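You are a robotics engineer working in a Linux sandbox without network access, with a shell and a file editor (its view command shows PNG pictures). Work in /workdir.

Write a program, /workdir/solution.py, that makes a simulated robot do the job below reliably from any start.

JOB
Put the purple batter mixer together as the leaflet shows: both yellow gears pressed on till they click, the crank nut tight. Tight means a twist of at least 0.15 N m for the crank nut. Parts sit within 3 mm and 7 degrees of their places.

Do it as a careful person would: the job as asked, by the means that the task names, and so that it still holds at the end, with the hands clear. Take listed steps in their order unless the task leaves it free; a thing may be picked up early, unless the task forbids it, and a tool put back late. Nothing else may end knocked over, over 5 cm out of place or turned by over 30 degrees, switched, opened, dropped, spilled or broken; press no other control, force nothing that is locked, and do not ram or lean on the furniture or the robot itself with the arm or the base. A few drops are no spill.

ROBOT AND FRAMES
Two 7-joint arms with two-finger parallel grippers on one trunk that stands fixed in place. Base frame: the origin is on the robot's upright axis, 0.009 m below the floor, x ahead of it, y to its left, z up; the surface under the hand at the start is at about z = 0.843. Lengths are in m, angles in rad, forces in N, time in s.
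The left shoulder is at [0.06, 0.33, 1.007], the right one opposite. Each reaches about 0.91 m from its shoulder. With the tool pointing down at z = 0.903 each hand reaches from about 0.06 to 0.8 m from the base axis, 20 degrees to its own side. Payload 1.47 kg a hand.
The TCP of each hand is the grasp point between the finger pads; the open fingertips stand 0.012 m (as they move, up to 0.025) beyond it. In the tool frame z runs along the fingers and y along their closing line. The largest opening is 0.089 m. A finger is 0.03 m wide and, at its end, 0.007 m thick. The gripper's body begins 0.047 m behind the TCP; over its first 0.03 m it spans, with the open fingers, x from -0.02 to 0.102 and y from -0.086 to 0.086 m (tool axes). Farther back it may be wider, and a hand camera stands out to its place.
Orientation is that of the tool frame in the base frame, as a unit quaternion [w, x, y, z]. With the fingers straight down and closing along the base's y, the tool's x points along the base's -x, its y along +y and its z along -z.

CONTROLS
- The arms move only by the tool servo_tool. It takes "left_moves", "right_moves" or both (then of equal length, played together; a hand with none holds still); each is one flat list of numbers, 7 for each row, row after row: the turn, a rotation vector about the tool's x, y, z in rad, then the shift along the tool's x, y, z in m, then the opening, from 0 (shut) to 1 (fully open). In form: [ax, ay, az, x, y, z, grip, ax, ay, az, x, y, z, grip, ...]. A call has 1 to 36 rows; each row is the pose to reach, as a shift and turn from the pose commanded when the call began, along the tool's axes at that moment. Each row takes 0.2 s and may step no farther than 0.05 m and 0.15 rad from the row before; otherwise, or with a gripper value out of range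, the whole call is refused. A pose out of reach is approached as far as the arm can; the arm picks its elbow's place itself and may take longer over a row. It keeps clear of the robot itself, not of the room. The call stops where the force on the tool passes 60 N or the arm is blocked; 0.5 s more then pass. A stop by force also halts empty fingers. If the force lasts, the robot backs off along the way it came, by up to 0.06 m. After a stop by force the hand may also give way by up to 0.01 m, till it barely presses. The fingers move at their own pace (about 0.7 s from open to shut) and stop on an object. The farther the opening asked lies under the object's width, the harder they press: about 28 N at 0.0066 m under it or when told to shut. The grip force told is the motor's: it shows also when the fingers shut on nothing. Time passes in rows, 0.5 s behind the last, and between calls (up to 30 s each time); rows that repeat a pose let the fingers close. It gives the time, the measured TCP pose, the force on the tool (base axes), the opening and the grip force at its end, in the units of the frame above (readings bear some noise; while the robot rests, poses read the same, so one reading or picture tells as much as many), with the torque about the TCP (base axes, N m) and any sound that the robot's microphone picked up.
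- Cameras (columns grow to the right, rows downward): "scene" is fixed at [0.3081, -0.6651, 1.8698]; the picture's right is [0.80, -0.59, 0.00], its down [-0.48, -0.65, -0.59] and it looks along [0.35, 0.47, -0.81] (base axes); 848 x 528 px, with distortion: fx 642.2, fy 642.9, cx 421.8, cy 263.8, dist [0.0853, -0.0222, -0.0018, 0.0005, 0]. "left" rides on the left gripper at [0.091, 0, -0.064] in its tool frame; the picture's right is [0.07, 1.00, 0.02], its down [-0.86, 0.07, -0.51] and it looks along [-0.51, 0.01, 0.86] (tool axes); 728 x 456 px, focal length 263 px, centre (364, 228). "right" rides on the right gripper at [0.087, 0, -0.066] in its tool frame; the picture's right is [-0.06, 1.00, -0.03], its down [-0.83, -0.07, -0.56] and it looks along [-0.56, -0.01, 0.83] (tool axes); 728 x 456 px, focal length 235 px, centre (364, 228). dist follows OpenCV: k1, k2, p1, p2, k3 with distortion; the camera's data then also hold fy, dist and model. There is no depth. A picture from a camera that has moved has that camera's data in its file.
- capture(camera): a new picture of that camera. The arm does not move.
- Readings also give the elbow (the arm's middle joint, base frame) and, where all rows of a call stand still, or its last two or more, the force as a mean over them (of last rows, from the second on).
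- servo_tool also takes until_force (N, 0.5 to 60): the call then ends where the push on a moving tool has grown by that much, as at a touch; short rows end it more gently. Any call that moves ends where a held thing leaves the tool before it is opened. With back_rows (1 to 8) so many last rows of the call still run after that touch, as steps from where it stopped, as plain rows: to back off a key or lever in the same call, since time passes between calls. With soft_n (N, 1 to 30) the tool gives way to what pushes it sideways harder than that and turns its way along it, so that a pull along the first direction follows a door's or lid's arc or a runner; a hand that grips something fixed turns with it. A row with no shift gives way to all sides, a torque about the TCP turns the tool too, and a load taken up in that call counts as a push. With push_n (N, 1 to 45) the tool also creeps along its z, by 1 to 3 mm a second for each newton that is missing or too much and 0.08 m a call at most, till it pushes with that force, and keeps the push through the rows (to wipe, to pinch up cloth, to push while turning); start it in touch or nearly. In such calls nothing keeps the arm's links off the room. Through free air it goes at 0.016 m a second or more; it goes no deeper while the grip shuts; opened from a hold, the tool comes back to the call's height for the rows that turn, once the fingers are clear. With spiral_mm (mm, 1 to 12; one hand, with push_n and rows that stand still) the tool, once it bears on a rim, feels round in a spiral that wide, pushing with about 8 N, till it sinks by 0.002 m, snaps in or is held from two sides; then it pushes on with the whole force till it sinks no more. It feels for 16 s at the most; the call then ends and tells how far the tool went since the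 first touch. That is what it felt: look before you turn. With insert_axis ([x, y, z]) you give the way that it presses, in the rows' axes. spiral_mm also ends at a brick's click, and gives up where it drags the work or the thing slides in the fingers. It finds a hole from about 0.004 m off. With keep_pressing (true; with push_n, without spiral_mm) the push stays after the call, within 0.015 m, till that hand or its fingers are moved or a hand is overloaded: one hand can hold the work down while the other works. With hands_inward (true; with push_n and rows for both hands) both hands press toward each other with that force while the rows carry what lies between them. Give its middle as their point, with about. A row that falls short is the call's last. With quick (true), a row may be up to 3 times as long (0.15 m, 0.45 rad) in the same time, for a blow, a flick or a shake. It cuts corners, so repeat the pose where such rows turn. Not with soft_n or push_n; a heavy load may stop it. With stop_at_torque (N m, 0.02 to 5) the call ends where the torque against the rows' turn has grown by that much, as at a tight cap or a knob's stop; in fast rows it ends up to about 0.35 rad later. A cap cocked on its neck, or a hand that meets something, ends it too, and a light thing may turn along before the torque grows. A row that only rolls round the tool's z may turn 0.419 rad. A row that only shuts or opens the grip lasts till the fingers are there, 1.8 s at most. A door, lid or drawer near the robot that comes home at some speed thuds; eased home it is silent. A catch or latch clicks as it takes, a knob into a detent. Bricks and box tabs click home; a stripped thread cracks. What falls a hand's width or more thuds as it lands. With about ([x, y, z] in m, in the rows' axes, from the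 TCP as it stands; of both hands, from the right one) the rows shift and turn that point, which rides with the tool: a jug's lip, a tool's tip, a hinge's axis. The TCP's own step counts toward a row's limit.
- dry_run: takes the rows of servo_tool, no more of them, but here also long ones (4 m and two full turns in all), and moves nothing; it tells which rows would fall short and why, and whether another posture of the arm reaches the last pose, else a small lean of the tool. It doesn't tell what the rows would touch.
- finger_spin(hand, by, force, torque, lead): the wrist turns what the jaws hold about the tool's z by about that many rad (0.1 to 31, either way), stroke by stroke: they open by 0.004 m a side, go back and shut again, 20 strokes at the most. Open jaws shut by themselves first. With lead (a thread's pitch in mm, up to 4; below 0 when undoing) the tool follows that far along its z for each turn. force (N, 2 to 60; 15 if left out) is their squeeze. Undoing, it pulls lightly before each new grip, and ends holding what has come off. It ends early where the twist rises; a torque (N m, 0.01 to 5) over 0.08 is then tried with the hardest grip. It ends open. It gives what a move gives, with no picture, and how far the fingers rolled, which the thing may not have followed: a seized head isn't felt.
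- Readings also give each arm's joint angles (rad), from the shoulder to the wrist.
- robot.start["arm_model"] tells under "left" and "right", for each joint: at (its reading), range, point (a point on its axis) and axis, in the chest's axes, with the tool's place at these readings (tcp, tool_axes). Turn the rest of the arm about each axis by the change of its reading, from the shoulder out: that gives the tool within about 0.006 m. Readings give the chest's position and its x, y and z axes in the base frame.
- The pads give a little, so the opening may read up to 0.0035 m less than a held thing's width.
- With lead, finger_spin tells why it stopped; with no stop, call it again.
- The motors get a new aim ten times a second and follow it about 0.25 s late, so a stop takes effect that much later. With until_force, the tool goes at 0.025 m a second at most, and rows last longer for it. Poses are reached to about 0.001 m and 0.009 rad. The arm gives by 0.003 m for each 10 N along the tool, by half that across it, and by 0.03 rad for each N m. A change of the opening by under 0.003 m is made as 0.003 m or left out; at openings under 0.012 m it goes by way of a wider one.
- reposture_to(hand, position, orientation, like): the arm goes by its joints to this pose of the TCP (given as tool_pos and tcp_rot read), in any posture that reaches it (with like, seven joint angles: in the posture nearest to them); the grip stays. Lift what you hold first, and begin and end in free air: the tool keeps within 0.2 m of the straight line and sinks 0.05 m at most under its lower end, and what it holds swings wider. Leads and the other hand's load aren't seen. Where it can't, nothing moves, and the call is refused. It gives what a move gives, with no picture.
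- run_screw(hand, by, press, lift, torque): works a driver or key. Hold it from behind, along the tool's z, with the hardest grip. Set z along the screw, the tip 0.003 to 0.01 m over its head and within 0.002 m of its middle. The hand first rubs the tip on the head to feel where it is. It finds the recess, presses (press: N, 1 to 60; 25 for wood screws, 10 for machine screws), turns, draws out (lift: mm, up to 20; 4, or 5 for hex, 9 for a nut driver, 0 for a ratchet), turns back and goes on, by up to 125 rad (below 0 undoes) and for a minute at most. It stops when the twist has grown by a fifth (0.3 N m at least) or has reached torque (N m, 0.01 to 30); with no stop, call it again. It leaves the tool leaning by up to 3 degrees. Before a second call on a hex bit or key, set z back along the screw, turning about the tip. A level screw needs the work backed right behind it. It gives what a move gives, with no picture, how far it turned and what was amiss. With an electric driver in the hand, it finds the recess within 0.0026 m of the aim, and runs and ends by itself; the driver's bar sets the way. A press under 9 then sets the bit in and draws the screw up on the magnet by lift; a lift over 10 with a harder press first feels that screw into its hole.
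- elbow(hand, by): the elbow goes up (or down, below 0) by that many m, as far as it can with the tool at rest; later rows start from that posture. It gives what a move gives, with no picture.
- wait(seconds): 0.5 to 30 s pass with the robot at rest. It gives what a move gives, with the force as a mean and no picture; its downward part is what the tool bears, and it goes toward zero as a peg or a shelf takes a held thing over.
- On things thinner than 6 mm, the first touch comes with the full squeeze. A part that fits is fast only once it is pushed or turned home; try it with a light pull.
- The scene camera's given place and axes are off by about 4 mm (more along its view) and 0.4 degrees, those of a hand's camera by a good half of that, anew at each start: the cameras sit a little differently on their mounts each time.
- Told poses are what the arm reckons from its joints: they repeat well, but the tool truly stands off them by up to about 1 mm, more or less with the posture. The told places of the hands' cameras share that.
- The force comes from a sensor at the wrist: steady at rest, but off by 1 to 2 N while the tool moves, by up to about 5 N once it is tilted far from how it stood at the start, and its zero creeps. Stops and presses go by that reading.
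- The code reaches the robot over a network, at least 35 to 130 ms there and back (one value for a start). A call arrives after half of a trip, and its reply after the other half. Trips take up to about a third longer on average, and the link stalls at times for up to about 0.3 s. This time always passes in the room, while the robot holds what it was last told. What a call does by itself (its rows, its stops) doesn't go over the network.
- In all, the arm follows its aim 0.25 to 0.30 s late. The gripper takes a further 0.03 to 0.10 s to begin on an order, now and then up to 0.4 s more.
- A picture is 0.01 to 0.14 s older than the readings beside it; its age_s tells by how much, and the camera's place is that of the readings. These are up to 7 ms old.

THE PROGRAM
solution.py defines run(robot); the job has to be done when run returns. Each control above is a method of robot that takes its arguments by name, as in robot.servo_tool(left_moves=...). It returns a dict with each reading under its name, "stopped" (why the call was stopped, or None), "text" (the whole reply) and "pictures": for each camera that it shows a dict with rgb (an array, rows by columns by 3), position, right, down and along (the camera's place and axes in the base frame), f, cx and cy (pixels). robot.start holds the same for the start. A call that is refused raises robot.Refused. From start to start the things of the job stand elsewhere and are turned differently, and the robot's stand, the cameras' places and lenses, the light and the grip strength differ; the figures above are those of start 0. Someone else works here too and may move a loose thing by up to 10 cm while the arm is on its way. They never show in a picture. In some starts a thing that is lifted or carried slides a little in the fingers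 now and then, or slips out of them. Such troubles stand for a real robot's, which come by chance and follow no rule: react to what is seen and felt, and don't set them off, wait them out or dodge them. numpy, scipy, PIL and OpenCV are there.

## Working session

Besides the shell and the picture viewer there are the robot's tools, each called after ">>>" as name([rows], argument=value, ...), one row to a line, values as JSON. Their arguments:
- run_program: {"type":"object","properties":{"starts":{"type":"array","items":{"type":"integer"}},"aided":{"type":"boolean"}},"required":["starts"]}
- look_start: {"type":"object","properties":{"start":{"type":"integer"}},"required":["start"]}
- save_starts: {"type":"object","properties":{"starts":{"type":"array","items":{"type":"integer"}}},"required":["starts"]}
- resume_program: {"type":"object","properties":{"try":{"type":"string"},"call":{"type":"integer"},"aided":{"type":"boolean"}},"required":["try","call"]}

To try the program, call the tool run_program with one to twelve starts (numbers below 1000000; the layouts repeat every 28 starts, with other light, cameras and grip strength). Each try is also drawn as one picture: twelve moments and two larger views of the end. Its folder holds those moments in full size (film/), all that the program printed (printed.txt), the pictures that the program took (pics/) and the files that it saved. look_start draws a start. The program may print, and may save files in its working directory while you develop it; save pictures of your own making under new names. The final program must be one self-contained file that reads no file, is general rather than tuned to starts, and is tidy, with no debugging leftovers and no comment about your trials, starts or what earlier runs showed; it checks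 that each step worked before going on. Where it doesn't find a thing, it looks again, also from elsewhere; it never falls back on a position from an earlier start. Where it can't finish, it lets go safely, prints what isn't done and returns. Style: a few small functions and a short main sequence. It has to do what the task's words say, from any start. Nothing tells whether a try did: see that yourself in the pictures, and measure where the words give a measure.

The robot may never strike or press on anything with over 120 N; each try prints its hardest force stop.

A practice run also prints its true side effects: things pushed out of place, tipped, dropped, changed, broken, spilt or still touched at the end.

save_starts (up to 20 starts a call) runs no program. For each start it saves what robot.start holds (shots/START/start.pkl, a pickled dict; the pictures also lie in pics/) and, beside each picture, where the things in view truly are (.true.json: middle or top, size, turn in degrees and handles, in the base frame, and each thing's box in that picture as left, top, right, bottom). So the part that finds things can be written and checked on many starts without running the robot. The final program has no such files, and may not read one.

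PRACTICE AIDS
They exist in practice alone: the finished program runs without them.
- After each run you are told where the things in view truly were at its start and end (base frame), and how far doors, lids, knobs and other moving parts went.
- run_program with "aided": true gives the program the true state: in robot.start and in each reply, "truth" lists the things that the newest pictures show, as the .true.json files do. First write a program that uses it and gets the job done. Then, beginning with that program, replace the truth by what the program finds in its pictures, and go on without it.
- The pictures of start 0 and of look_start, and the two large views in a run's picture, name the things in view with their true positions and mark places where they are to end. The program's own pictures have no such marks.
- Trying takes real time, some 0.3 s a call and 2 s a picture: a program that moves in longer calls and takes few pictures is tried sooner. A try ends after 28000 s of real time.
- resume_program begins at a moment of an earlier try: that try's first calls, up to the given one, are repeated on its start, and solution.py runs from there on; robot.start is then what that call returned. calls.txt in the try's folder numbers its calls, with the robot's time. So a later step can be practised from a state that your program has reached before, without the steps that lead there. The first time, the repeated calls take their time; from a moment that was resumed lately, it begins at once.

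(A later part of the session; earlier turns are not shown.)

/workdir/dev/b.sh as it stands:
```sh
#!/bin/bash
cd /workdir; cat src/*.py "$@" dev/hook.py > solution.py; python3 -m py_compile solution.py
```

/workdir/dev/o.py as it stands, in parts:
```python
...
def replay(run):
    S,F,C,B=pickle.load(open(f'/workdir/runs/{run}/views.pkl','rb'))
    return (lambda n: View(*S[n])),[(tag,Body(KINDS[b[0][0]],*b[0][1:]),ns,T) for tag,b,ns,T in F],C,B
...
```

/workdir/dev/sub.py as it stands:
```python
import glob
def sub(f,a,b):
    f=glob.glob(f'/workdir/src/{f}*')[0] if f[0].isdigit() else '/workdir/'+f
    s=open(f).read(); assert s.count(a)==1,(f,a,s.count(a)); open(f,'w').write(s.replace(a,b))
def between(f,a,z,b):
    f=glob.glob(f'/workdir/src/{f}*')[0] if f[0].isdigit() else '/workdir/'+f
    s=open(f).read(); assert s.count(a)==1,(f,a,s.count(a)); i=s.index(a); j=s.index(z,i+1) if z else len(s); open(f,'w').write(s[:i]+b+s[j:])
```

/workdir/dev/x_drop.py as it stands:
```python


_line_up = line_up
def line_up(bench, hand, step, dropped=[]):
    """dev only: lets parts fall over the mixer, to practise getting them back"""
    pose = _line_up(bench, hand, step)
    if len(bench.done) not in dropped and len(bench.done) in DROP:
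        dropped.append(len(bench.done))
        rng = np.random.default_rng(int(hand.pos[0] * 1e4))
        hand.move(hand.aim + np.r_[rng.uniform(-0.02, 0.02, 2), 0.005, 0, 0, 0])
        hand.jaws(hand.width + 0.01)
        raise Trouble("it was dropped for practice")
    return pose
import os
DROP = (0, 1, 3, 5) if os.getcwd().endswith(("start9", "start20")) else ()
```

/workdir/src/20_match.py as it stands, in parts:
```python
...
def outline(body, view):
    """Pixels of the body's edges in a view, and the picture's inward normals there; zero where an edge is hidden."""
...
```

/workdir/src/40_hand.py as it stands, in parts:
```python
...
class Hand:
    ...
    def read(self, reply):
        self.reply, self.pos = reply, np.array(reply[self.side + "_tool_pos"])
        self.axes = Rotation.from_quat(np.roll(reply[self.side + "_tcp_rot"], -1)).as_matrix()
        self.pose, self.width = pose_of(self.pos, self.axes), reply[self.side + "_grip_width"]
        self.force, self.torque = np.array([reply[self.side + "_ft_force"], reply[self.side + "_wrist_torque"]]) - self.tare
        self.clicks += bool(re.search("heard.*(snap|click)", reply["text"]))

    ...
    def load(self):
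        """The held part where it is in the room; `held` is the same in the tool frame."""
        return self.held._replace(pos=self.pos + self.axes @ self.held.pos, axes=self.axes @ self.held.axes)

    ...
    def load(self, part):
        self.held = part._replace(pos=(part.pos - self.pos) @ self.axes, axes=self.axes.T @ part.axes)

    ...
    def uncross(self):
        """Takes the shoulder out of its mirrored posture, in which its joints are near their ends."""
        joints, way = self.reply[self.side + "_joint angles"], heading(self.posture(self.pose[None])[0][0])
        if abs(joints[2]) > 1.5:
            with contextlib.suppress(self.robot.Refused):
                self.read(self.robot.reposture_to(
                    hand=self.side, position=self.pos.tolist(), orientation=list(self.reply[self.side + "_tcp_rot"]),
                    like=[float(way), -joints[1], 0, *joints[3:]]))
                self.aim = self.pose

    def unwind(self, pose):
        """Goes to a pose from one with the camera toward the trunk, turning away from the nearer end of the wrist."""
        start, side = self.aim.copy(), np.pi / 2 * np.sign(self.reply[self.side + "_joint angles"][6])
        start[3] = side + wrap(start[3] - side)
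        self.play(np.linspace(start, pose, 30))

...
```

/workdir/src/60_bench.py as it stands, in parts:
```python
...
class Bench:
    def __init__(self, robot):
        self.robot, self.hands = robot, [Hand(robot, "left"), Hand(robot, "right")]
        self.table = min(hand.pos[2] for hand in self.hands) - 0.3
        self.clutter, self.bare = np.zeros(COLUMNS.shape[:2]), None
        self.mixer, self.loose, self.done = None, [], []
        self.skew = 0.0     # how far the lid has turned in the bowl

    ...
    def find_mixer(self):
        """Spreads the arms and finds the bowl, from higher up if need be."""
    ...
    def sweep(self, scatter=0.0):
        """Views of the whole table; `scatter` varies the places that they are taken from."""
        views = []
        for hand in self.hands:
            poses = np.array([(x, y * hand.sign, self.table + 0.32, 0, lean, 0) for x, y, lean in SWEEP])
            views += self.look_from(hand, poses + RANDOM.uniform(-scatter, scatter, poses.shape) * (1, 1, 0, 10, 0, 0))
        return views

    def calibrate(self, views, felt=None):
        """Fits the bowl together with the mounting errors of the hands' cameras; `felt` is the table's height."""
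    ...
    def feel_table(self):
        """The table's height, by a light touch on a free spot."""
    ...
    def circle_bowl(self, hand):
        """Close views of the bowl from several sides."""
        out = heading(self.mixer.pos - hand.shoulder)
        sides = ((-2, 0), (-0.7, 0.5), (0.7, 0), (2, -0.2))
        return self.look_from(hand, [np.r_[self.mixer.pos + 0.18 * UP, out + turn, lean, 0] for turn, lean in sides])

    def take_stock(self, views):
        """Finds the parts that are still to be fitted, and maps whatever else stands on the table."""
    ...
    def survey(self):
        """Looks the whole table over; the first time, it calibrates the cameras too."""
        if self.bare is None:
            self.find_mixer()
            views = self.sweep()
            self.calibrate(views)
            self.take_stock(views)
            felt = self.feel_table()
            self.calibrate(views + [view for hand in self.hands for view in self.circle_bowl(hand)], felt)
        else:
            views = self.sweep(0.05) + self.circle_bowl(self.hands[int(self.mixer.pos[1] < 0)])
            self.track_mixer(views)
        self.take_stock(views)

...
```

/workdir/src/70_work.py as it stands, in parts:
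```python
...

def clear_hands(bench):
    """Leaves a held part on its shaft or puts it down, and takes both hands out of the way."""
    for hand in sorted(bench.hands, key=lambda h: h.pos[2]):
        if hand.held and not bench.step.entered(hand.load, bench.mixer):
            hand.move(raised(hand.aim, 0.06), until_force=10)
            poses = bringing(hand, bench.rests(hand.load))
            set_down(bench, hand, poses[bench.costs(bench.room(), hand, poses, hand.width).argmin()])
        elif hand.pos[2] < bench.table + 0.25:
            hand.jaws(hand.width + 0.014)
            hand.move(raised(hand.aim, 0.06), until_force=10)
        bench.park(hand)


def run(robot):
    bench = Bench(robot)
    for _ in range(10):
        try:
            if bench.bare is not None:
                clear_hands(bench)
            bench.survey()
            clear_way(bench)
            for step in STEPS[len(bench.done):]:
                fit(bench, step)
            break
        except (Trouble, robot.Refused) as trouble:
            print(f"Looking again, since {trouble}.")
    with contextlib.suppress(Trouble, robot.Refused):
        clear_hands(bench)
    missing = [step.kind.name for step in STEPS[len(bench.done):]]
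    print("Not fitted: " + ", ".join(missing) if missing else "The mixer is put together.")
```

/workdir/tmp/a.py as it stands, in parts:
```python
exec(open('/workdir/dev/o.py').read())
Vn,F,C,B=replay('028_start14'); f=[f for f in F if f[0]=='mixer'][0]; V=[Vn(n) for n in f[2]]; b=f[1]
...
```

```bash
cd /workdir && head -14 runs/029_start6/log.txt | cut -c1-330; echo; head -9 runs/029_start16/log.txt | cut -c1-330; echo;  head -9 runs/028_start6/log.txt | cut -c1-250; grep -n "def find_mixer" -A 10 src_026/60_bench.py
```

```text
   . 0 0.0 l [460.9, 182.4, 1056.0] [3.142, -0.0, 0.0] F [0.0, 0.0, 0.0] T [0.0, 0.0, 0.0] w 88.9 q [1.3, -0.3, -0.8, 2.0, -0.2, 1.4, -2.6] e 1.298 
   . 0 0.0 r [444.2, -220.1, 1055.0] [3.142, 0.002, 0.0] F [0.0, 0.0, 0.0] T [0.0, 0.0, 0.0] w 88.9 q [1.6, -0.6, -1.0, 2.0, -0.5, 1.5, -2.4] e 1.2617 
   . 1 1.1 l [460.9, 182.5, 1056.0] [3.142, -0.0, 0.0] F [0.0, -0.1, 0.1] T [0.01, 0.0, 0.0] w 88.9 q [1.3, -0.3, -0.8, 2.0, -0.2, 1.4, -2.6] e 1.298 
   . 3 2.3 r [444.2, -220.1, 1055.0] [3.142, 0.002, 0.0] F [-0.1, 0.0, 0.0] T [0.0, -0.02, 0.0] w 88.9 q [1.6, -0.6, -1.0, 2.0, -0.5, 1.5, -2.4] e 1.262 
   . 5 3.4 l [461.0, 182.5, 1095.8] [3.142, -0.0, 0.0] F [0.0, 0.0, -0.3] T [-0.01, 0.02, -0.01] w 88.9 q [1.3, -0.3, -0.8, 1.9, -0.2, 1.5, -2.6] e 1.2989 
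   . 6 10.0 l [499.9, 300.0, 1095.9] [0.0, -0.0, -0.004] F [-0.4, -0.2, -0.2] T [0.03, -0.05, 0.0] w 88.9 q [0.8, -0.2, -0.6, 1.8, -0.1, 1.5, 0.1] e 1.3031 
   . 7 11.0 r [444.1, -220.6, 1095.8] [3.142, -0.0, 0.0] F [0.3, -0.2, 0.0] T [0.03, 0.04, -0.01] w 88.9 q [1.6, -0.6, -1.0, 1.9, -0.5, 1.6, -2.4] e 1.2669 
   . 8 14.3 r [465.7, -251.3, 1095.4] [-1.919, -0.001, -0.002] F [0.7, 0.0, -0.6] T [0.0, 0.1, 0.0] w 88.9 q [2.7, -1.7, -0.4, 1.7, -1.4, 2.7, -3.1] e 1.0289 ["right hand out of reach, approached as far as the arm can: row 13 (row 13: the arm would meet the robot's body; short by 0.002 m and 0.07 rad)"]
   . 9 15.2 r [465.5, -251.4, 1095.7] [-1.919, 0.001, 0.002] F [0.5, 0.1, -0.6] T [-0.01, 0.08, 0.0] w 88.9 q [2.7, -1.7, -0.4, 1.7, -1.4, 2.7, -3.1] e 1.0299 ['right hand out of reach, approached as far as the arm can: row 1']
   . 10 16.8 l [439.4, 280.6, 1095.5] [0.002, 0.597, -0.001] F [0.0, 0.1, 0.0] T [0.02, 0.0, -0.02] w 88.9 q [0.7, -0.8, -0.4, 2.5, -0.6, 0.9, 0.6] e 1.24 
   . 11 17.9 l [439.8, 280.5, 1096.0] [0.002, 0.599, -0.001] F [0.2, 0.2, 0.4] T [0.0, 0.03, -0.02] w 88.9 q [0.7, -0.8, -0.4, 2.5, -0.6, 0.9, 0.6] e 1.24 
   . 13 18.8 r [465.5, -251.2, 1095.7] [-1.912, 0.001, 0.002] F [-0.2, 0.4, 0.2] T [-0.06, -0.03, 0.0] w 88.9 q [2.7, -1.7, -0.4, 1.7, -1.5, 2.7, -3.1] e 1.0272 ['right hand out of reach, approached as far as the arm can: row 1 (row 1: joint 7 at its end (1 is at the shoulder); short by 0.002 m and 0.105 rad)']
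   . 14 19.6 r [465.6, -251.3, 1095.7] [-1.912, 0.001, 0.002] F [0.0, 0.1, 0.0] T [-0.02, 0.0, 0.0] w 88.9 q [2.7, -1.7, -0.4, 1.7, -1.4, 2.7, -3.1] e 1.0291 
TROUBLE 14 the right hand didn't get to its pose

   . 0 0.0 l [404.5, 529.4, 926.3] [3.142, 0.002, 0.0] F [0.0, 0.0, 0.0] T [0.0, 0.0, 0.0] w 88.7 q [-0.9, -0.2, 0.4, 2.4, 0.1, 1.0, 2.5] e 1.304 
   . 0 0.0 r [462.4, -8.0, 1028.6] [3.142, -0.0, 0.0] F [0.0, 0.0, 0.0] T [0.0, 0.0, 0.0] w 88.7 q [0.5, 0.1, 0.2, 1.7, -0.0, 1.3, -2.4] e 1.291 
   . 1 1.1 l [404.3, 529.5, 926.3] [3.142, 0.002, 0.0] F [0.1, 0.1, 0.1] T [-0.01, 0.02, 0.0] w 88.7 q [-0.9, -0.2, 0.4, 2.4, 0.1, 1.0, 2.5] e 1.304 
   . 3 2.4 r [462.4, -7.9, 1028.6] [3.142, -0.0, 0.0] F [0.1, 0.0, 0.1] T [0.01, 0.01, 0.0] w 88.7 q [0.5, 0.1, 0.2, 1.7, -0.0, 1.3, -2.4] e 1.291 
   . 5 4.1 l [403.5, 529.6, 1068.0] [3.142, 0.002, 0.0] F [-0.3, 0.2, 0.0] T [-0.02, -0.05, 0.0] w 88.7 q [-0.9, -0.3, 0.3, 2.0, 0.1, 1.4, 2.5] e 1.3018 
   . 6 10.7 l [500.3, 299.9, 1068.6] [-0.006, -0.0, 0.004] F [-0.4, -0.3, 0.0] T [0.05, -0.06, 0.01] w 88.7 q [-0.3, -0.1, 0.3, 1.9, 0.0, 1.4, 0.0] e 1.3041 
   . 7 11.7 r [462.3, -8.3, 1068.9] [3.142, -0.0, 0.0] F [0.1, -0.1, -0.3] T [0.03, 0.02, 0.0] w 88.7 q [0.5, 0.1, 0.2, 1.6, -0.0, 1.4, -2.4] e 1.291 
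   . 8 16.7 r [478.6, -129.6, 1067.6] [-1.832, -0.002, -0.003] F [0.3, -0.2, -0.5] T [0.02, 0.03, 0.01] w 88.7 q [-0.2, 1.7, 2.6, 1.7, -1.6, 2.6, -3.1] e 1.0251 ['right hand out of reach, approached as far as the arm can: row 14 (row 14: joint 7 at its end (1 is at the shoulder); short by 0.009 m and 0.105 rad)']
   . 9 17.6 r [478.2, -129.7, 1068.1] [-1.832, 0.003, 0.0] F [0.0, -0.1, -0.2] T [0.02, 0.01, 0.0] w 88.7 q [-0.2, 1.7, 2.6, 1.7, -1.6, 2.6, -3.1] e 1.0259 ['right hand out of reach, approached as far as the arm can: row 1']

   . 0 0.0 l [460.9, 182.4, 1056.0] [3.142, -0.0, 0.0] F [0.0, 0.0, 0.0] T [0.0, 0.0, 0.0] w 88.9 q [1.3, -0.3, -0.8, 2.0, -0.2, 1.4, -2.6] e 1.298 
   . 0 0.0 r [444.2, -220.1, 1055.0] [3.142, 0.002, 0.0] F [0.0, 0.0, 0.0] T [0.0, 0.0, 0.0] w 88.9 q [1.6, -0.6, -1.0, 2.0, -0.5, 1.5, -2.4] e 1.2617 
   . 1 1.1 l [460.9, 182.5, 1056.0] [3.142, -0.0, 0.0] F [0.0, -0.1, 0.1] T [0.01, 0.0, 0.0] w 88.9 q [1.3, -0.3, -0.8, 2.0, -0.2, 1.4, -2.6] e 1.298 
   . 3 2.3 r [444.2, -220.1, 1055.0] [3.142, 0.002, 0.0] F [0.1, 0.1, -0.1] T [-0.01, 0.02, 0.0] w 88.9 q [1.6, -0.6, -1.0, 2.0, -0.5, 1.5, -2.4] e 1.262 
   . 5 3.4 l [460.7, 182.8, 1095.9] [3.142, -0.0, 0.0] F [-0.1, 0.1, -0.2] T [-0.01, -0.01, -0.01] w 88.9 q [1.3, -0.3, -0.8, 1.9, -0.2, 1.5, -2.6] e 1.2989 
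   . 6 4.8 l [439.9, 279.5, 1095.7] [3.14, -0.0, 0.002] F [0.0, -0.1, -0.4] T [0.01, 0.01, -0.01] w 88.9 q [1.2, -0.5, -0.8, 2.0, -0.4, 1.5, -2.7] e 1.2789 
   . 7 6.1 l [440.3, 279.9, 1096.1] [3.142, -0.0, 0.0] F [-0.1, -0.1, -0.3] T [0.01, -0.01, 0.0] w 88.9 q [0.8, -0.4, -0.6, 2.0, -0.2, 1.5, -2.8] e 1.2949 ['left hand out of reach, approached as far as the arm can: row 1']
   . 8 7.1 r [444.1, -220.1, 1095.9] [-3.14, -0.0, 0.0] F [0.2, -0.2, -0.6] T [0.03, 0.02, 0.0] w 88.9 q [1.6, -0.6, -1.0, 1.9, -0.5, 1.6, -2.4] e 1.2669 
   . 9 8.5 r [439.9, -280.8, 1096.0] [3.142, 0.002, 0.0] F [0.3, -0.1, -0.1] T [0.01, 0.04, 0.0] w 88.9 q [1.5, -0.7, -0.9, 2.0, -0.5, 1.7, -2.5] e 1.2499 
91:    def find_mixer(self):
92-        """Spreads the arms and finds the bowl, from higher up if need be."""
93-        views, height = [hand.look(self.table) for hand in self.hands], max(hand.pos[2] for hand in self.hands) + 0.04
94-        for hand in self.hands:
95-            hand.move(np.r_[hand.aim[:2], height, hand.aim[3:]], 0.03)
96-            hand.move(np.r_[0.44, 0.28 * hand.sign, height, hand.aim[3:]], 0.03)
97-            hand.lift_elbow()
98-        for inward in (0, 0.5, -0.4):
99-            for hand in self.hands:
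100-                hand.move((0.44, 0.28 * hand.sign, height, -inward * hand.sign, 0.6, 0), 0.03)
101-                views.append(hand.look(self.table))
```

```bash
cd /workdir && python3 -c "
import pickle,numpy as np
s=pickle.load(open('shots/6/start.pkl','rb'))
for k in ('left','right'):
    m=s['arm_model'][k]; print(k,np.round(m['at'],2)); print(np.round(m['axis'],2).tolist()); print(np.round(m['range'],2).tolist())
for n in range(28):
    s=pickle.load(open(f'shots/{n}/start.pkl','rb')); print(n,*[(np.round(s[k+'_tool_pos'],2).tolist(), np.round(s[k+'_joint angles'],1)[[0,2,6]].tolist()) for k in ('left','right')])
"; grep ' r \[' runs/028_start6/log.txt | sed -n '8,14p' | cut -c1-200
```

```text
left [ 1.32 -0.29 -0.85  1.97 -0.22  1.37 -2.6 ]
[[0.0, 0.0, -1.0], [0.97, 0.24, 0.0], [0.07, -0.27, -0.96], [0.46, 0.86, -0.21], [-0.84, 0.5, 0.2], [0.51, 0.86, 0.0], [0.0, -0.0, 1.0]]
[[-3.05, 3.05], [-2.02, 2.06], [-3.05, 3.05], [-0.05, 3.16], [-3.05, 3.05], [-1.66, 3.11], [-3.05, 3.05]]
right [ 1.58 -0.62 -0.99  2.04 -0.51  1.49 -2.4 ]
[[0.0, 0.0, 1.0], [-1.0, -0.01, 0.0], [0.01, -0.58, 0.81], [-0.56, 0.67, 0.49], [0.74, 0.67, -0.08], [-0.67, 0.74, 0.0], [-0.0, -0.0, -1.0]]
[[-3.05, 3.05], [-2.02, 2.06], [-3.05, 3.05], [-0.05, 3.16], [-3.05, 3.05], [-1.66, 3.11], [-3.05, 3.05]]
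0 ([0.37, 0.14, 1.14], [0.9, -0.3, -2.5]) ([0.37, -0.13, 1.11], [1.1, -0.4, -2.4])
1 ([0.38, 0.11, 1.13], [0.9, -0.2, -2.5]) ([0.41, -0.22, 1.09], [1.6, -0.8, -2.3])
2 ([0.47, 0.21, 0.98], [1.4, -1.0, -2.6]) ([0.52, -0.14, 0.97], [0.1, 0.3, -2.7])
3 ([0.57, 0.28, 0.92], [-0.6, 0.7, -2.9]) ([0.51, -0.18, 0.96], [2.1, -1.5, -2.3])
4 ([0.51, 0.15, 0.92], [0.1, 0.3, -2.7]) ([0.55, -0.29, 0.91], [-1.2, 1.4, -2.6])
5 ([0.46, 0.27, 1.03], [1.6, -1.1, -2.4]) ([0.38, -0.09, 1.07], [0.8, -0.2, -2.5])
6 ([0.46, 0.18, 1.06], [1.3, -0.8, -2.6]) ([0.44, -0.22, 1.06], [1.6, -1.0, -2.4])
7 ([0.42, 0.19, 1.06], [1.3, -0.7, -2.5]) ([0.42, -0.19, 1.03], [1.2, -0.7, -2.5])
8 ([0.41, 0.21, 1.09], [1.4, -0.8, -2.4]) ([0.46, -0.17, 0.98], [1.8, -1.2, -2.4])
9 ([0.38, 0.26, 1.1], [1.1, -0.6, -2.6]) ([0.38, -0.07, 1.13], [0.6, 0.0, -2.5])
10 ([0.43, 0.18, 1.04], [1.3, -0.7, -2.5]) ([0.36, -0.16, 1.14], [1.1, -0.4, -2.4])
11 ([0.38, 0.27, 1.1], [1.5, -0.7, -2.3]) ([0.38, -0.07, 1.15], [0.7, 0.0, -2.5])
12 ([0.35, 0.17, 1.11], [1.2, -0.5, -2.4]) ([0.42, -0.19, 1.07], [1.6, -0.9, -2.3])
13 ([0.36, 0.29, 1.11], [1.5, -0.7, -2.3]) ([0.39, -0.06, 1.06], [0.6, 0.1, -2.5])
14 ([0.43, 0.18, 1.04], [0.9, -0.5, -2.6]) ([0.42, -0.2, 1.06], [1.6, -0.9, -2.3])
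15 ([0.38, 0.08, 1.12], [0.7, -0.1, -2.5]) ([0.35, -0.17, 1.16], [1.1, -0.4, -2.4])
16 ([0.4, 0.53, 0.93], [-0.9, 0.4, 2.5]) ([0.46, -0.01, 1.03], [0.5, 0.2, -2.4])
17 ([0.44, 0.16, 1.04], [0.9, -0.4, -2.6]) ([0.45, -0.27, 1.07], [1.5, -1.0, -2.5])
18 ([0.35, 0.61, 0.99], [-0.7, -0.1, 2.4]) ([0.44, -0.14, 1.01], [1.2, -0.6, -2.6])
19 ([0.43, 0.18, 1.03], [0.9, -0.5, -2.6]) ([0.45, -0.12, 1.04], [0.6, -0.1, -2.6])
20 ([0.47, 0.25, 1.0], [1.6, -1.2, -2.4]) ([0.44, -0.13, 1.02], [0.9, -0.4, -2.6])
21 ([0.34, 0.19, 1.16], [0.9, -0.3, -2.5]) ([0.38, -0.1, 1.14], [0.9, -0.2, -2.5])
22 ([0.38, 0.26, 1.1], [0.9, -0.5, -2.6]) ([0.45, -0.1, 1.05], [0.5, 0.1, -2.6])
23 ([0.37, 0.13, 1.14], [0.9, -0.3, -2.5]) ([0.34, -0.19, 1.16], [1.2, -0.5, -2.4])
24 ([0.45, 0.11, 0.98], [0.5, 0.0, -2.6]) ([0.44, -0.37, 1.0], [1.3, -1.1, -2.6])
25 ([0.46, 0.27, 1.02], [1.6, -1.1, -2.4]) ([0.45, -0.12, 0.99], [0.6, -0.1, -2.6])
26 ([0.32, 0.23, 1.17], [0.9, -0.3, -2.5]) ([0.38, -0.1, 1.07], [0.8, -0.2, -2.5])
27 ([0.44, 0.13, 1.04], [0.8, -0.3, -2.6]) ([0.38, -0.26, 1.07], [1.1, -0.6, -2.5])
   . 18 27.4 r [359.9, -480.6, 1095.5] [-0.002, 0.006, -0.004] F [0.5, -0.1, -0.7] T [0.02, 0.07, 0.0] w 88.9 q [-0.1, -0.5, -0.2, 2.1, -0.1, 1.5, -0.3] e 1.288 
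   . 19 28.4 r [359.7, -479.6, 1069.2] [-0.002, -0.002, -0.0] F [-0.1, -0.3, -0.3] T [0.03, -0.02, 0.0] w 88.9 q [-0.1, -0.5, -0.3, 2.2, -0.1, 1.4, -0.3] e 1.2878 
   . 45 62.5 r [359.6, -380.1, 1068.1] [0.005, 0.35, -0.003] F [0.5, -0.1, -0.2] T [0.01, 0.06, 0.01] w 88.9 q [-0.1, -0.9, -0.1, 2.6, -0.0, 1.1, -0.2] e 1.2269 
   . 46 63.6 r [359.7, -380.6, 1068.4] [0.004, 0.35, -0.001] F [0.4, -0.2, -0.3] T [0.04, 0.03, 0.02] w 88.9 q [-0.1, -0.9, -0.1, 2.6, -0.0, 1.1, -0.2] e 1.2282 
   . 48 66.1 r [501.0, -459.9, 1069.2] [0.003, 0.599, -0.003] F [-0.4, 0.1, 0.4] T [0.0, -0.02, 0.0] w 88.9 q [-0.0, -0.5, -0.3, 2.4, 0.1, 0.6, -0.4] e 1.29 
   . 49 67.1 r [500.6, -459.7, 1069.3] [0.002, 0.601, -0.001] F [-0.2, -0.1, 0.1] T [0.01, -0.01, 0.01] w 88.9 q [-0.0, -0.5, -0.3, 2.4, 0.1, 0.6, -0.4] e 1.289 
   . 51 69.8 r [660.6, -359.3, 1070.0] [0.003, 0.601, -0.003] F [-0.4, 0.4, 0.1] T [-0.05, -0.05, -0.03] w 88.9 q [0.1, 0.0, -0.2, 2.0, 0.1, 0.6, -0.1] e 1.3 
```

```bash
cd /workdir && PYTHONPATH=dev python3 - <<'E'
from sub import *
sub('40','''        start, side = self.aim.copy(), np.pi / 2 * np.sign(self.reply[self.side + "_joint angles"][6])
''','''        start, side = self.aim.copy(), np.pi / 2 * self.sign * np.sign(self.reply[self.side + "_joint angles"][6])
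''')
sub('40','like=[float(way), -joints[1]','like=[float(-self.sign * way), -joints[1]')
sub('60','''        self.skew = 0.0     # how far''','''        self.calibrated = False
        self.skew = 0.0     # how far''')
between('60','''        if self.bare is None:
            self.find_mixer()''','''        self.take_stock(views)

    def track_mixer''','''        if self.calibrated:
            views = self.sweep(0.05) + self.circle_bowl(self.hands[int(self.mixer.pos[1] < 0)])
            self.track_mixer(views)
        else:
            self.find_mixer()
            views = self.sweep()
            self.calibrate(views)
            self.take_stock(views)
            felt = self.feel_table()
            self.calibrate(views + [view for hand in self.hands for view in self.circle_bowl(hand)], felt)
            self.calibrated = True
''')
sub('70','''            if bench.bare is not None:
                clear_hands(bench)
''','''            clear_hands(bench)
''')
sub('70','''    for hand in sorted(bench.hands, key=lambda h: h.pos[2]):
''','''    if not bench.mixer:
        return
    for hand in sorted(bench.hands, key=lambda h: h.pos[2]):
''')
E
bash dev/b.sh dev/x_drop.py
```

```text
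(no output)
```

>>> run_program(starts=[24,9], aided=true)

```text
start 24: the program ran to its end; ended at 1573 s after 945 calls; force stops 0; side effects: none; picture: runs/030_start24/film.png
truly, at the start (base frame, m): mixer bowl middle [0.595, -0.208, 0.729], turned -105.0 degrees; wire beater middle [0.489, -0.028, 0.701], turned 169.0 degrees; wire beater middle [0.52, 0.027, 0.701], turned 172.0 degrees; mixer lid middle [0.452, -0.417, 0.718], turned -79.0 degrees; drive gear middle [0.611, 0.134, 0.705], turned 57.0 degrees; mixer crank middle [0.607, -0.368, 0.704], turned -33.0 degrees; small gear middle [0.586, -0.438, 0.697], turned 5.0 degrees; small gear middle [0.384, 0.046, 0.697], turned 11.0 degrees; crank nut middle [0.727, -0.045, 0.695], turned -60.0 degrees; coffee crock middle [0.507, 0.318, 0.769], turned -99.0 degrees; beater holder middle [0.607, 0.02, 0.701], turned -93.0 degrees; flour cup middle [0.356, -0.575, 0.735], turned -82.0 degrees
truly, at the end (base frame, m): mixer bowl middle [0.596, -0.207, 0.729], turned -105.0 degrees; wire beater middle [0.588, -0.239, 0.743], turned -28.0 degrees; mixer lid middle [0.595, -0.207, 0.793], turned 79.0 degrees; drive gear middle [0.611, 0.134, 0.705], turned 57.0 degrees; mixer crank middle [0.607, -0.368, 0.704], turned -33.0 degrees; small gear middle [0.586, -0.438, 0.697], turned 5.0 degrees; small gear middle [0.384, 0.046, 0.697], turned 11.0 degrees; crank nut middle [0.727, -0.045, 0.695], turned -60.0 degrees; flour cup middle [0.356, -0.575, 0.735], turned -82.0 degrees; coffee crock middle [0.507, 0.318, 0.769], turned -99.0 degrees
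Looking again, since the lid doesn't go home.
Looking again, since the mixer isn't to be seen.
Looking again, since the mixer isn't to be seen.
Looking again, since the mixer isn't to be seen.
Looking again, since the mixer isn't to be seen.
Looking again, since the mixer isn't to be seen.
Looking again, since the mixer isn't to be seen.
Looking again, since the mixer isn't to be seen.
Looking again, since the mixer isn't to be seen.
Looking again, since the mixer isn't to be seen.
Not fitted: lid, small gear, small gear, drive gear, crank, crank nut

start 9: the program ran to its end; ended at 1555 s after 798 calls; force stops 0; side effects: none; picture: runs/030_start9/film.png
truly, at the start (base frame, m): mixer bowl middle [0.53, -0.043, 0.825], turned -7.0 degrees; wire beater middle [0.785, -0.041, 0.836], turned -31.0 degrees; wire beater middle [0.816, 0.055, 0.836], turned -121.0 degrees; mixer lid middle [0.557, -0.228, 0.813], turned -178.0 degrees; drive gear middle [0.612, 0.307, 0.798], turned 102.0 degrees; mixer crank middle [0.675, -0.442, 0.797], turned -55.0 degrees; small gear middle [0.522, 0.17, 0.789], turned 121.0 degrees; small gear middle [0.704, -0.184, 0.789], turned -64.0 degrees; crank nut middle [0.515, 0.221, 0.787], turned 7.0 degrees; beater holder middle [0.615, 0.15, 0.794], turned -138.0 degrees
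truly, at the end (base frame, m): mixer bowl middle [0.53, -0.043, 0.825], turned -7.0 degrees; wire beater middle [0.622, 0.032, 0.793], turned -120.0 degrees; wire beater middle [0.566, -0.047, 0.841], turned 143.0 degrees; mixer lid middle [0.557, -0.228, 0.813], turned -178.0 degrees; drive gear middle [0.612, 0.307, 0.798], turned 102.0 degrees; mixer crank middle [0.675, -0.442, 0.797], turned -55.0 degrees; small gear middle [0.522, 0.17, 0.789], turned 121.0 degrees; small gear middle [0.704, -0.184, 0.789], turned -64.0 degrees; crank nut middle [0.515, 0.221, 0.787], turned 7.0 degrees; pepper mill middle [0.567, -0.565, 0.905], turned 21.0 degrees
Looking again, since the part slipped out of the fingers.
Looking again, since it was dropped for practice.
Looking again, since no hand can get at the beater.
Looking again, since no hand can get at the beater.
Looking again, since no hand can get at the beater.
Looking again, since no hand can get at the beater.
Looking again, since no hand can get at the beater.
Looking again, since no hand can get at the beater.
Looking again, since no hand can get at the beater.
Looking again, since no hand can get at the beater.
Not fitted: beater, lid, small gear, small gear, drive gear, crank, crank nut
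```

```bash
cd /workdir; cat dev/s.sh dev/l.sh dev/tr.sh; bash dev/l.sh 030_start24 190 | head -48
```

```text
#!/bin/bash
# one-paragraph summary of runs
for r in "$@"; do echo "== $r"; grep -E '^(plan|lower|push|snap|screw|TROUBLE|REF|Trace|cpu)' runs/$r/log.txt | sed -E 's/^plan ([0-9]+) ([a-z ]+) ([0-9.]+) (.)[a-z]+ \[[^,]*,[^,]*,[^,]*,[^,]*, ([^,]*),[^]]*\] (\[?).*/\n\1 \2 c\3 \4 \5\6/; s/^(lower|push_home|snap_on|screw_on) [0-9]+ \[[^,]*,[^,]*, (.*)\]/\1 \2/; s/push_home/home/' | tr '\n' ' ' | sed 's/  / | /g; s/\[/>/g'; echo; grep '^calibrated' runs/$r/log.txt | tail -1 | sed -E 's/.*ERR (\[[^]]*\]).*/cal \1/' | cut -c1-40 | tr '\n' ' '; grep '^mixer' runs/$r/log.txt | tail -4 | sed -E 's/.*skew ([^ ]*) .*/skew \1/' | tr '\n' ' '; echo; done
#!/bin/bash
# summary of a run's log
grep -v '^   \.' runs/$1/log.txt | cut -c1-${2:-170}
#!/bin/bash
# tr.sh RUN [first] [count] [before]: the calls before troubles
grep -v '^stock\|^mixer' runs/$1/log.txt | awk -v a=${2:-1} -v n=${3:-2} -v b=${4:-2} '/^(plan|part)/{p[$1]=$0} {L[NR]=$0} /^(TROUBLE|REFUSED)/{k++; if(k>=a&&k<a+n){print p["plan"]; print p["part"]; for(i=NR-b;i<=NR;i++) print L[i]}}' | sed -E 's/ T \[[^]]*\]//; s/^   \. //; s/^part \[[^]]*\]//; s/; the commanded pose is now the measured one//; s/hand out of reach, approached as far as the arm can//; s/, /,/g' | cut -c1-250
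calibrated 0.0 bowl at [595.0, -207.0, 731.0] yaw 75 tilt 0 ERR [0.4, 1.1, 1.6] true yaw -105.0 tilt 0 [0.95, 0.849] [[0.2, 0.8, -0.1, -4.1, 2.7, 0.3], [-0.0, 1.8, -0.9, -2.1, 2.0, -1.5]]
stock lid at [453.0, -415.0, 722.0] yaw -79 tilt 0 ERR [0.8, 2.5, 3.9] true yaw -79.0 tilt 0 0.63
stock beater at [521.0, 28.0, 703.0] yaw -50 tilt 100 ERR [0.5, 1.1, 2.1] true yaw 172.0 tilt 102 0.65
stock beater at [487.0, -56.0, 710.0] yaw -170 tilt 79 ERR [-2.1, -27.5, 8.6] true yaw 169.0 tilt 102 0.49
stock small gear at [385.0, 47.0, 699.0] yaw -79 tilt 0 ERR [1.1, 1.4, 1.9] true yaw 11.0 tilt 0 0.76
stock small gear at [586.0, -436.0, 699.0] yaw -84 tilt 0 ERR [-0.4, 2.1, 1.7] true yaw 5.0 tilt 0 0.74
stock drive gear at [612.0, 135.0, 708.0] yaw 57 tilt 0 ERR [0.8, 0.9, 2.7] true yaw 57.0 tilt 0 0.61
stock crank at [607.0, -367.0, 705.0] yaw -33 tilt 0 ERR [0.5, 1.2, 0.7] true yaw -33.0 tilt 0 0.79
stock crank nut at [728.0, -44.0, 697.0] yaw 44 tilt 0 ERR [0.7, 1.2, 2.2] true yaw -60.0 tilt 0 0.93
calibrated 688.8 bowl at [595.0, -209.0, 729.0] yaw 75 tilt 0 ERR [-0.1, -0.6, -0.1] true yaw -105.0 tilt 0 [0.952, 0.844] [[0.9, 2.4, 0.9, -5.2, 2.8, 1.1], [1.8, 3.1, 0.8, -3.4, 2.4, -2.1]]
stock lid at [452.0, -416.0, 720.0] yaw -79 tilt 0 ERR [-0.1, 0.5, 1.6] true yaw -79.0 tilt 0 0.65
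stock beater at [489.0, -28.0, 701.0] yaw -179 tilt 102 ERR [0.1, 0.0, 0.0] true yaw 169.0 tilt 102 0.71
stock beater at [520.0, 27.0, 701.0] yaw -53 tilt 103 ERR [-0.3, 0.4, 0.4] true yaw 172.0 tilt 102 0.65
stock small gear at [384.0, 46.0, 697.0] yaw 172 tilt 0 ERR [0.1, -0.1, -0.2] true yaw 11.0 tilt 0 0.76
stock small gear at [585.0, -438.0, 697.0] yaw -121 tilt 0 ERR [-1.1, 0.1, -0.2] true yaw 5.0 tilt 0 0.73
stock drive gear at [611.0, 134.0, 705.0] yaw -123 tilt 0 ERR [0.2, 0.4, -0.1] true yaw 57.0 tilt 0 0.60
stock crank at [607.0, -369.0, 703.0] yaw -33 tilt 0 ERR [-0.2, -0.8, -1.0] true yaw -33.0 tilt 0 0.80
stock crank nut at [727.0, -45.0, 695.0] yaw -4 tilt 0 ERR [0.2, -0.2, 0.1] true yaw -60.0 tilt 0 0.92
plan 118 beater 10.0 left [0.49, -0.04, 0.72, -1.76, 0.0, 0.0] [0.38, -0.2, 0.73, -2.38, -0.0, 0.0]
part [25, 26, 27] beater at [489.0, -27.0, 701.0] yaw 157 tilt 102 ERR [0.3, 1.2, 0.5] true yaw 169.0 tilt 102 moved [0.3, 1.2, 0.3] 0.59
plan 148 beater 6.9 left [0.41, -0.17, 0.72, -2.38, 1.08, 0.0] 
part [28, 29, 30] beater at [392.0, -188.0, 701.0] yaw 122 tilt 102 ERR [0.4, 0.7, 0.4] true yaw 134.0 tilt 102 moved [-0.7, -0.6, -0.1] 0.62
mixer [31, 32, 33] bowl at [595.0, -208.0, 729.0] yaw 75 tilt 0 ERR [-0.4, -0.3, 0.3] true yaw -105.0 tilt 0 moved 0.5 skew 0.0 0.84
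held 33 beater at [604.0, -176.0, 834.0] yaw 151 tilt 0 ERR [0.6, -0.2, 0.9] true yaw 105.0 tilt 1 slid [0.4, 0.1, 0.6] [-11.7, -0.8, -13.8] 0.70
lower 188 [0.3, 1.0, 0.5]
push_home 190 [0.3, 0.8, 0.5]
plan 192 beater 13.0 left [0.52, 0.04, 0.72, -1.71, -0.3, 0.0] [0.49, -0.01, 0.73, -1.09, -0.3, 0.0]
part [34, 35, 36] beater at [520.0, 27.0, 701.0] yaw 160 tilt 102 ERR [-0.2, 0.2, 0.5] true yaw 172.0 tilt 102 moved [0.1, -0.1, 0.3] 0.56
plan 216 beater 3.3 right [0.49, -0.0, 0.72, -1.08, 1.16, 0.0] 
part [37, 38, 39] beater at [500.0, -27.0, 701.0] yaw -164 tilt 102 ERR [-0.7, -0.5, 0.4] true yaw -152.0 tilt 102 moved [0.6, -2.4, 0.0] 0.66
mixer [40, 41, 42] bowl at [596.0, -208.0, 729.0] yaw 75 tilt 0 ERR [-0.4, -0.7, 0.4] true yaw -105.0 tilt 0 moved 1.1 skew 0.0 0.85
held 42 beater at [586.0, -240.0, 857.0] yaw 13 tilt 0 ERR [-0.2, -0.4, 0.7] true yaw -30.0 tilt 1 slid [0.4, 0.1, 0.6] [16.7, -0.2, 23.2] 0.66
lower 260 [0.2, 0.6, 0.7]
push_home 262 [0.2, 0.7, 0.6]
plan 264 lid 1.0 right [0.45, -0.42, 0.74, 4.71, 0.0, 0.0] 
part [43, 44, 45] lid at [452.0, -417.0, 719.0] yaw -79 tilt 0 ERR [-0.1, -0.4, 0.7] true yaw -79.0 tilt 0 moved [-0.0, -0.9, -1.0] 0.73
mixer [46, 47, 48] bowl at [595.0, -208.0, 729.0] yaw 75 tilt 0 ERR [0.1, -1.0, 0.0] true yaw -105.0 tilt 0 moved 0.6 skew 0.0 0.74
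held 48 lid at [595.0, -207.0, 838.0] yaw 75 tilt 0 ERR [-0.5, -0.4, 9.1] true yaw 79.0 tilt 0 slid [0.1, -0.4, -0.4] [0.0, -0.0, 1.6] 0.06
lower 301 [0.6, 0.1, 9.3]
TROUBLE 309 the lid doesn't go home
TROUBLE 378 the mixer isn't to be seen
TROUBLE 450 the mixer isn't to be seen
TROUBLE 519 the mixer isn't to be seen
TROUBLE 591 the mixer isn't to be seen
TROUBLE 658 the mixer isn't to be seen
TROUBLE 725 the mixer isn't to be seen
TROUBLE 793 the mixer isn't to be seen
TROUBLE 864 the mixer isn't to be seen
```

```bash
cd /workdir && cat dev/q.py; python3 dev/q.py 030_start24 276 312; python3 dev/mont.py 2>&1 | tail -3; cat dev/mont.py; sed -n '/def show/,/^$/p' dev/h.py
```

```text
import sys,re
a,b=int(sys.argv[2]),int(sys.argv[3]); f=len(sys.argv)>4
for l in open(f'/workdir/runs/{sys.argv[1]}/log.txt'):
    m=re.match(r'   \. (\d+) (\S+) (\w) (\[.*?\]) (\[.*?\]) F (\[.*?\]) T (\[.*?\]) w (\S+) q (\[.*?\]) e (\S+) (.*)',l)
    if m and a<=int(m[1])<=b:
        j=lambda s,n:','.join(f'{x:.{n}f}' for x in eval(s))
        print(m[1],m[3],j(m[4],int(f)),j(m[5],2),*(('F',j(m[6],0),'T',j(m[7],2),'w',m[8]) if f else ('q',j(m[9],1),m[10][:4])),m[11].replace('; the commanded pose is now the measured one','').replace(' hand out of reach, approached as far as the arm can','')[:130])
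277 r 452,-416,799 -1.57,-0.00,0.00 q -0.2,0.1,-0.0,2.5,0.0,0.6,1.4 1.29 
278 r 452,-417,790 -1.57,-0.00,0.00 q -0.2,0.1,-0.0,2.5,0.0,0.5,1.3 1.29 
279 r 452,-418,740 -1.57,-0.00,0.00 q -0.2,0.3,0.0,2.5,-0.0,0.4,1.4 1.27 
280 r 452,-418,740 -1.57,-0.00,0.00 q -0.2,0.3,0.0,2.5,-0.0,0.4,1.4 1.27 
281 r 452,-418,780 -1.57,-0.00,0.00 q -0.2,0.1,0.0,2.5,-0.0,0.5,1.4 1.29 
282 r 452,-418,889 -1.57,-0.00,0.00 q -0.2,-0.1,0.0,2.4,0.0,0.8,1.3 1.30 
283 r 455,-200,888 1.12,0.00,0.00 q 0.2,-0.1,0.1,2.4,0.0,0.8,-0.8 1.30 
284 r 455,-200,869 1.12,0.00,0.00 q 0.2,-0.0,0.1,2.4,0.0,0.8,-0.8 1.30 
285 r 455,-200,868 1.12,0.00,0.00 q 0.2,-0.0,0.1,2.4,0.0,0.8,-0.8 1.30 
287 r 374,-227,888 1.12,0.00,0.00 q 0.2,-0.4,0.1,2.6,0.1,0.9,-0.9 1.29 
288 r 565,-343,889 1.12,-0.03,-0.00 q 0.0,0.2,-0.0,2.0,-0.0,0.9,-1.1 1.28 
289 r 655,-313,889 1.12,-0.00,-0.00 q 0.0,0.5,-0.0,1.6,0.0,1.0,-1.1 1.24 
290 r 689,-313,868 1.12,-0.00,-0.00 q 0.0,0.6,-0.0,1.4,0.0,1.1,-1.1 1.21 
291 r 689,-313,868 1.12,-0.00,-0.00 q 0.0,0.6,-0.0,1.4,0.0,1.1,-1.1 1.21 
293 r 688,-313,888 1.12,-0.00,0.00 q 0.0,0.6,-0.0,1.4,0.0,1.1,-1.1 1.21 
294 r 596,-208,889 1.12,-0.00,0.00 q 0.2,0.3,0.0,1.8,-0.0,1.0,-0.9 1.26 
295 r 596,-207,859 1.12,-0.00,0.00 q 0.2,0.4,0.1,1.9,-0.0,0.9,-0.9 1.25 
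296 r 596,-207,859 1.12,-0.00,0.00 q 0.2,0.4,0.1,1.9,-0.0,0.9,-0.9 1.25 
298 r 596,-207,859 1.12,-0.00,0.00 q 0.2,0.4,0.1,1.9,-0.0,0.9,-0.9 1.25 
299 r 595,-208,856 1.12,-0.00,0.00 q 0.2,0.4,0.1,1.9,-0.0,0.9,-0.9 1.25 
300 r 596,-208,846 1.12,-0.00,0.00 q 0.2,0.4,0.1,1.9,-0.0,0.9,-0.9 1.25 
301 r 596,-208,823 1.12,-0.00,0.00 q 0.2,0.4,0.1,1.9,-0.0,0.8,-0.9 1.25 ["stopped in row 18 (right hand): the force on the tool changed by as much as was asked; the commanded pose now lies on the row's 
302 r 597,-208,823 1.12,0.00,-0.00 q 0.2,0.4,0.1,1.9,-0.0,0.8,-0.9 1.24 
303 r 595,-208,823 1.12,-0.00,0.00 q 0.2,0.4,0.1,1.9,-0.0,0.8,-0.9 1.24 
304 r 596,-208,823 1.12,0.00,-0.00 q 0.2,0.4,0.1,1.9,-0.0,0.8,-0.9 1.24 
305 r 596,-208,823 1.12,-0.00,0.00 q 0.2,0.4,0.1,1.9,-0.0,0.8,-0.9 1.24 
306 r 595,-208,823 1.12,0.00,-0.00 q 0.2,0.4,0.1,1.9,-0.0,0.8,-0.9 1.24 
307 r 596,-208,823 1.12,-0.00,0.00 q 0.2,0.4,0.1,1.9,-0.0,0.8,-0.9 1.24 
308 r 595,-208,823 1.12,0.00,-0.00 q 0.2,0.4,0.1,1.9,-0.0,0.8,-0.9 1.25 
309 r 595,-208,823 1.12,-0.00,0.00 q 0.2,0.4,0.1,1.9,-0.0,0.8,-0.9 1.24 
310 r 596,-208,823 1.12,-0.00,0.00 q 0.2,0.4,0.1,1.9,-0.0,0.8,-0.9 1.24 
311 r 595,-208,883 1.12,-0.00,0.00 q 0.2,0.3,0.1,1.8,-0.0,1.0,-0.9 1.26 
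312 r 578,-212,1009 1.12,-0.00,0.00 q 0.2,0.2,0.1,1.7,-0.0,1.3,-0.9 1.28 
    crop=[int(x) for x in a[2].split(',')] if a[2]!='-' else None
                                              ~^^^
IndexError: list index out of range
import sys,cv2,numpy as np
def mont(files,out,cols=2,scale=1.0,crop=None):
    ims=[]
    for f in files:
        im=cv2.imread(f) if isinstance(f,str) else f
        if crop: im=im[crop[1]:crop[3],crop[0]:crop[2]]
        im=cv2.resize(im,None,fx=scale,fy=scale,interpolation=cv2.INTER_CUBIC if scale>1 else cv2.INTER_AREA)
        if isinstance(f,str): cv2.putText(im,f.split('/')[-1][:-4],(5,18),0,0.6,(0,0,255),2)
        ims.append(im)
    h=max(i.shape[0] for i in ims); w=max(i.shape[1] for i in ims)
    rows=(len(ims)+cols-1)//cols
    M=np.zeros((rows*h,cols*w,3),np.uint8)
    for k,i in enumerate(ims): M[(k//cols)*h:(k//cols)*h+i.shape[0],(k%cols)*w:(k%cols)*w+i.shape[1]]=i
    cv2.imwrite(out,M)
if __name__=='__main__':
    a=sys.argv[1:]
    crop=[int(x) for x in a[2].split(',')] if a[2]!='-' else None
    mont(a[3:],'/workdir/tmp/v.png',int(a[0]),float(a[1]),crop)
def show(bodies,views,size=400,cols=4,pad=10,out='/workdir/tmp/v.png',ret=False,dots=True):
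    ims=[]
    for v in views:
        px=np.vstack([outline(b,v)[0] for b in bodies])
        c=(px.min(0)+px.max(0))/2; h=min(400,np.ptp(px,axis=0).max()/2+pad); k=size/2/h
        M=np.array([[k,0,size/2-k*c[0]],[0,k,size/2-k*c[1]]])
        im=cv2.warpAffine(v.data['rgb'][:,:,::-1],M,(size,size),flags=cv2.INTER_CUBIC)
        im=np.clip(im*(215/max(60,np.percentile(im,99.5))),0,255).astype(np.uint8)
        if dots:
            for q in (px-c)*k+size/2: cv2.circle(im,(int(round(q[0])),int(round(q[1]))),1,(0,0,255),-1)
        ims.append(im)
    if ret: return ims
    mont(ims,out,cols)
```

```bash
cd /workdir && python3 dev/q.py 030_start24 279 306 f | cut -c1-110 | sed -n '1,5p;19,30p'; python3 - <<'E'
exec(open('/workdir/dev/o.py').read())
Vn,F,C,B=replay('030_start24')
f=[f for f in F if f[0]=='held'][-1]
v=Vn(48); im=v.data['rgb'][:,:,::-1].copy()
im=cv2.resize(im,None,fx=1.5,fy=1.5)
p,n=outline(f[1],v)
for q in p[n.any(1)]: cv2.circle(im,(int(q[0]*1.5),int(q[1]*1.5)),2,(0,0,255),-1)
cv2.imwrite('tmp/v.png',im)
E
grep -h "^held.* lid" runs/02[1-8]*/log.txt | cut -c1-190
```

```text
279 r 452.2,-417.7,739.6 -1.57,-0.00,0.00 F -0,-0,0 T 0.02,-0.05,0.00 w 25.6 
280 r 452.1,-417.8,739.6 -1.57,-0.00,0.00 F -0,-0,-0 T 0.05,-0.05,-0.01 w 7.2 
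281 r 452.2,-417.8,779.9 -1.57,-0.00,0.00 F -0,0,-1 T -0.02,-0.03,-0.01 w 7.2 
282 r 451.5,-417.8,889.0 -1.57,-0.00,0.00 F -0,-0,-1 T 0.03,-0.06,-0.01 w 7.2 
283 r 455.3,-200.3,888.5 1.12,0.00,0.00 F -0,-0,-1 T 0.06,-0.05,-0.01 w 7.2 
300 r 595.8,-207.8,845.5 1.12,-0.00,0.00 F -0,0,-1 T 0.00,-0.04,-0.01 w 7.2 
301 r 596.1,-207.6,823.2 1.12,-0.00,0.00 F -0,0,0 T 0.01,-0.06,-0.02 w 7.2 ["stopped in row 18 (right hand): t
302 r 597.0,-207.5,823.2 1.12,0.00,-0.00 F -3,-1,12 T -0.04,0.06,-0.01 w 7.2 
303 r 595.0,-207.6,823.0 1.12,-0.00,0.00 F -0,-0,0 T 0.06,-0.09,-0.01 w 7.2 
304 r 596.4,-207.6,823.4 1.12,0.00,-0.00 F -3,-1,12 T 0.02,0.07,-0.01 w 7.2 
305 r 595.7,-208.0,823.2 1.12,-0.00,0.00 F -0,-0,0 T 0.09,-0.07,-0.02 w 7.2 
306 r 595.4,-207.9,823.2 1.12,0.00,-0.00 F -1,-0,10 T -0.04,0.07,-0.02 w 7.2 
held 45 lid at [536.0, -92.0, 1014.0] yaw 81 tilt 0 ERR [-0.4, 0.4, 1.1] true yaw 82.0 tilt 0 slid [0.3, -0.8, 0.2] [-0.0, 0.1, 8.6] 0.64
held 42 lid at [692.0, -34.0, 943.0] yaw -166 tilt 0 ERR [-0.4, 0.0, 2.0] true yaw 13.0 tilt 0 slid [0.3, 0.5, -0.2] [0.5, 0.5, -4.7] 0.69
held 78 lid at [455.0, -177.0, 1030.0] yaw -20 tilt 0 ERR [0.1, -0.7, 2.8] true yaw 1.0 tilt 0 slid [0.0, -0.7, 0.4] [0.1, 0.5, 2.7] 0.23
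held 45 lid at [576.0, 69.0, 879.0] yaw 135 tilt 0 ERR [-0.2, -0.5, 0.9] true yaw -45.0 tilt 0 slid [0.2, -0.0, -0.3] [0.0, 0.7, -2.7] 0.71
held 60 lid at [459.0, -174.0, 1028.0] yaw -24 tilt 0 ERR [-0.2, -0.0, 1.8] true yaw -24.0 tilt 0 slid [0.2, -0.2, 0.8] [-0.2, 0.6, 34.9] 0.69
held 123 lid at [496.0, 12.0, 861.0] yaw -92 tilt 0 ERR [0.8, 0.2, -1.1] true yaw 88.0 tilt 0 slid [0.2, 0.5, -0.4] [0.1, 0.1, 8.7] 0.62
held 45 lid at [587.0, 102.0, 1018.0] yaw 82 tilt 0 ERR [0.7, -1.0, 2.9] true yaw -98.0 tilt 0 slid [-0.2, -0.6, -0.7] [0.1, 0.2, 1.7] 0.53
held 63 lid at [704.0, -68.0, 891.0] yaw -73 tilt 0 ERR [0.5, 1.4, 1.0] true yaw 107.0 tilt 0 slid [-1.7, -0.7, 16.2] [1.1, 1.5, -8.5] 0.74
held 98 lid at [575.0, 70.0, 881.0] yaw -45 tilt 0 ERR [-0.9, 1.9, 3.4] true yaw 136.0 tilt 0 slid [-0.0, 0.2, 0.1] [0.1, 0.3, 6.5] 0.64
held 42 lid at [523.0, -105.0, 952.0] yaw 172 tilt 0 ERR [0.5, 0.1, 1.8] true yaw 172.0 tilt 0 slid [0.2, -0.3, -0.8] [0.0, 0.3, -4.6] 0.67
held 81 lid at [687.0, -88.0, 794.0] yaw 153 tilt 0 ERR [97.4, 305.9, -30.8] true yaw 91.0 tilt 0 slid [0.3, 0.3, -0.3] [0.3, -0.4, 47.3] 0.58
held 93 lid at [450.0, -112.0, 859.0] yaw -177 tilt 0 ERR [-0.2, 0.6, -0.1] true yaw -177.0 tilt 0 slid [0.2, -0.2, -0.3] [-0.0, 1.4, -3.8] 0.87
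```

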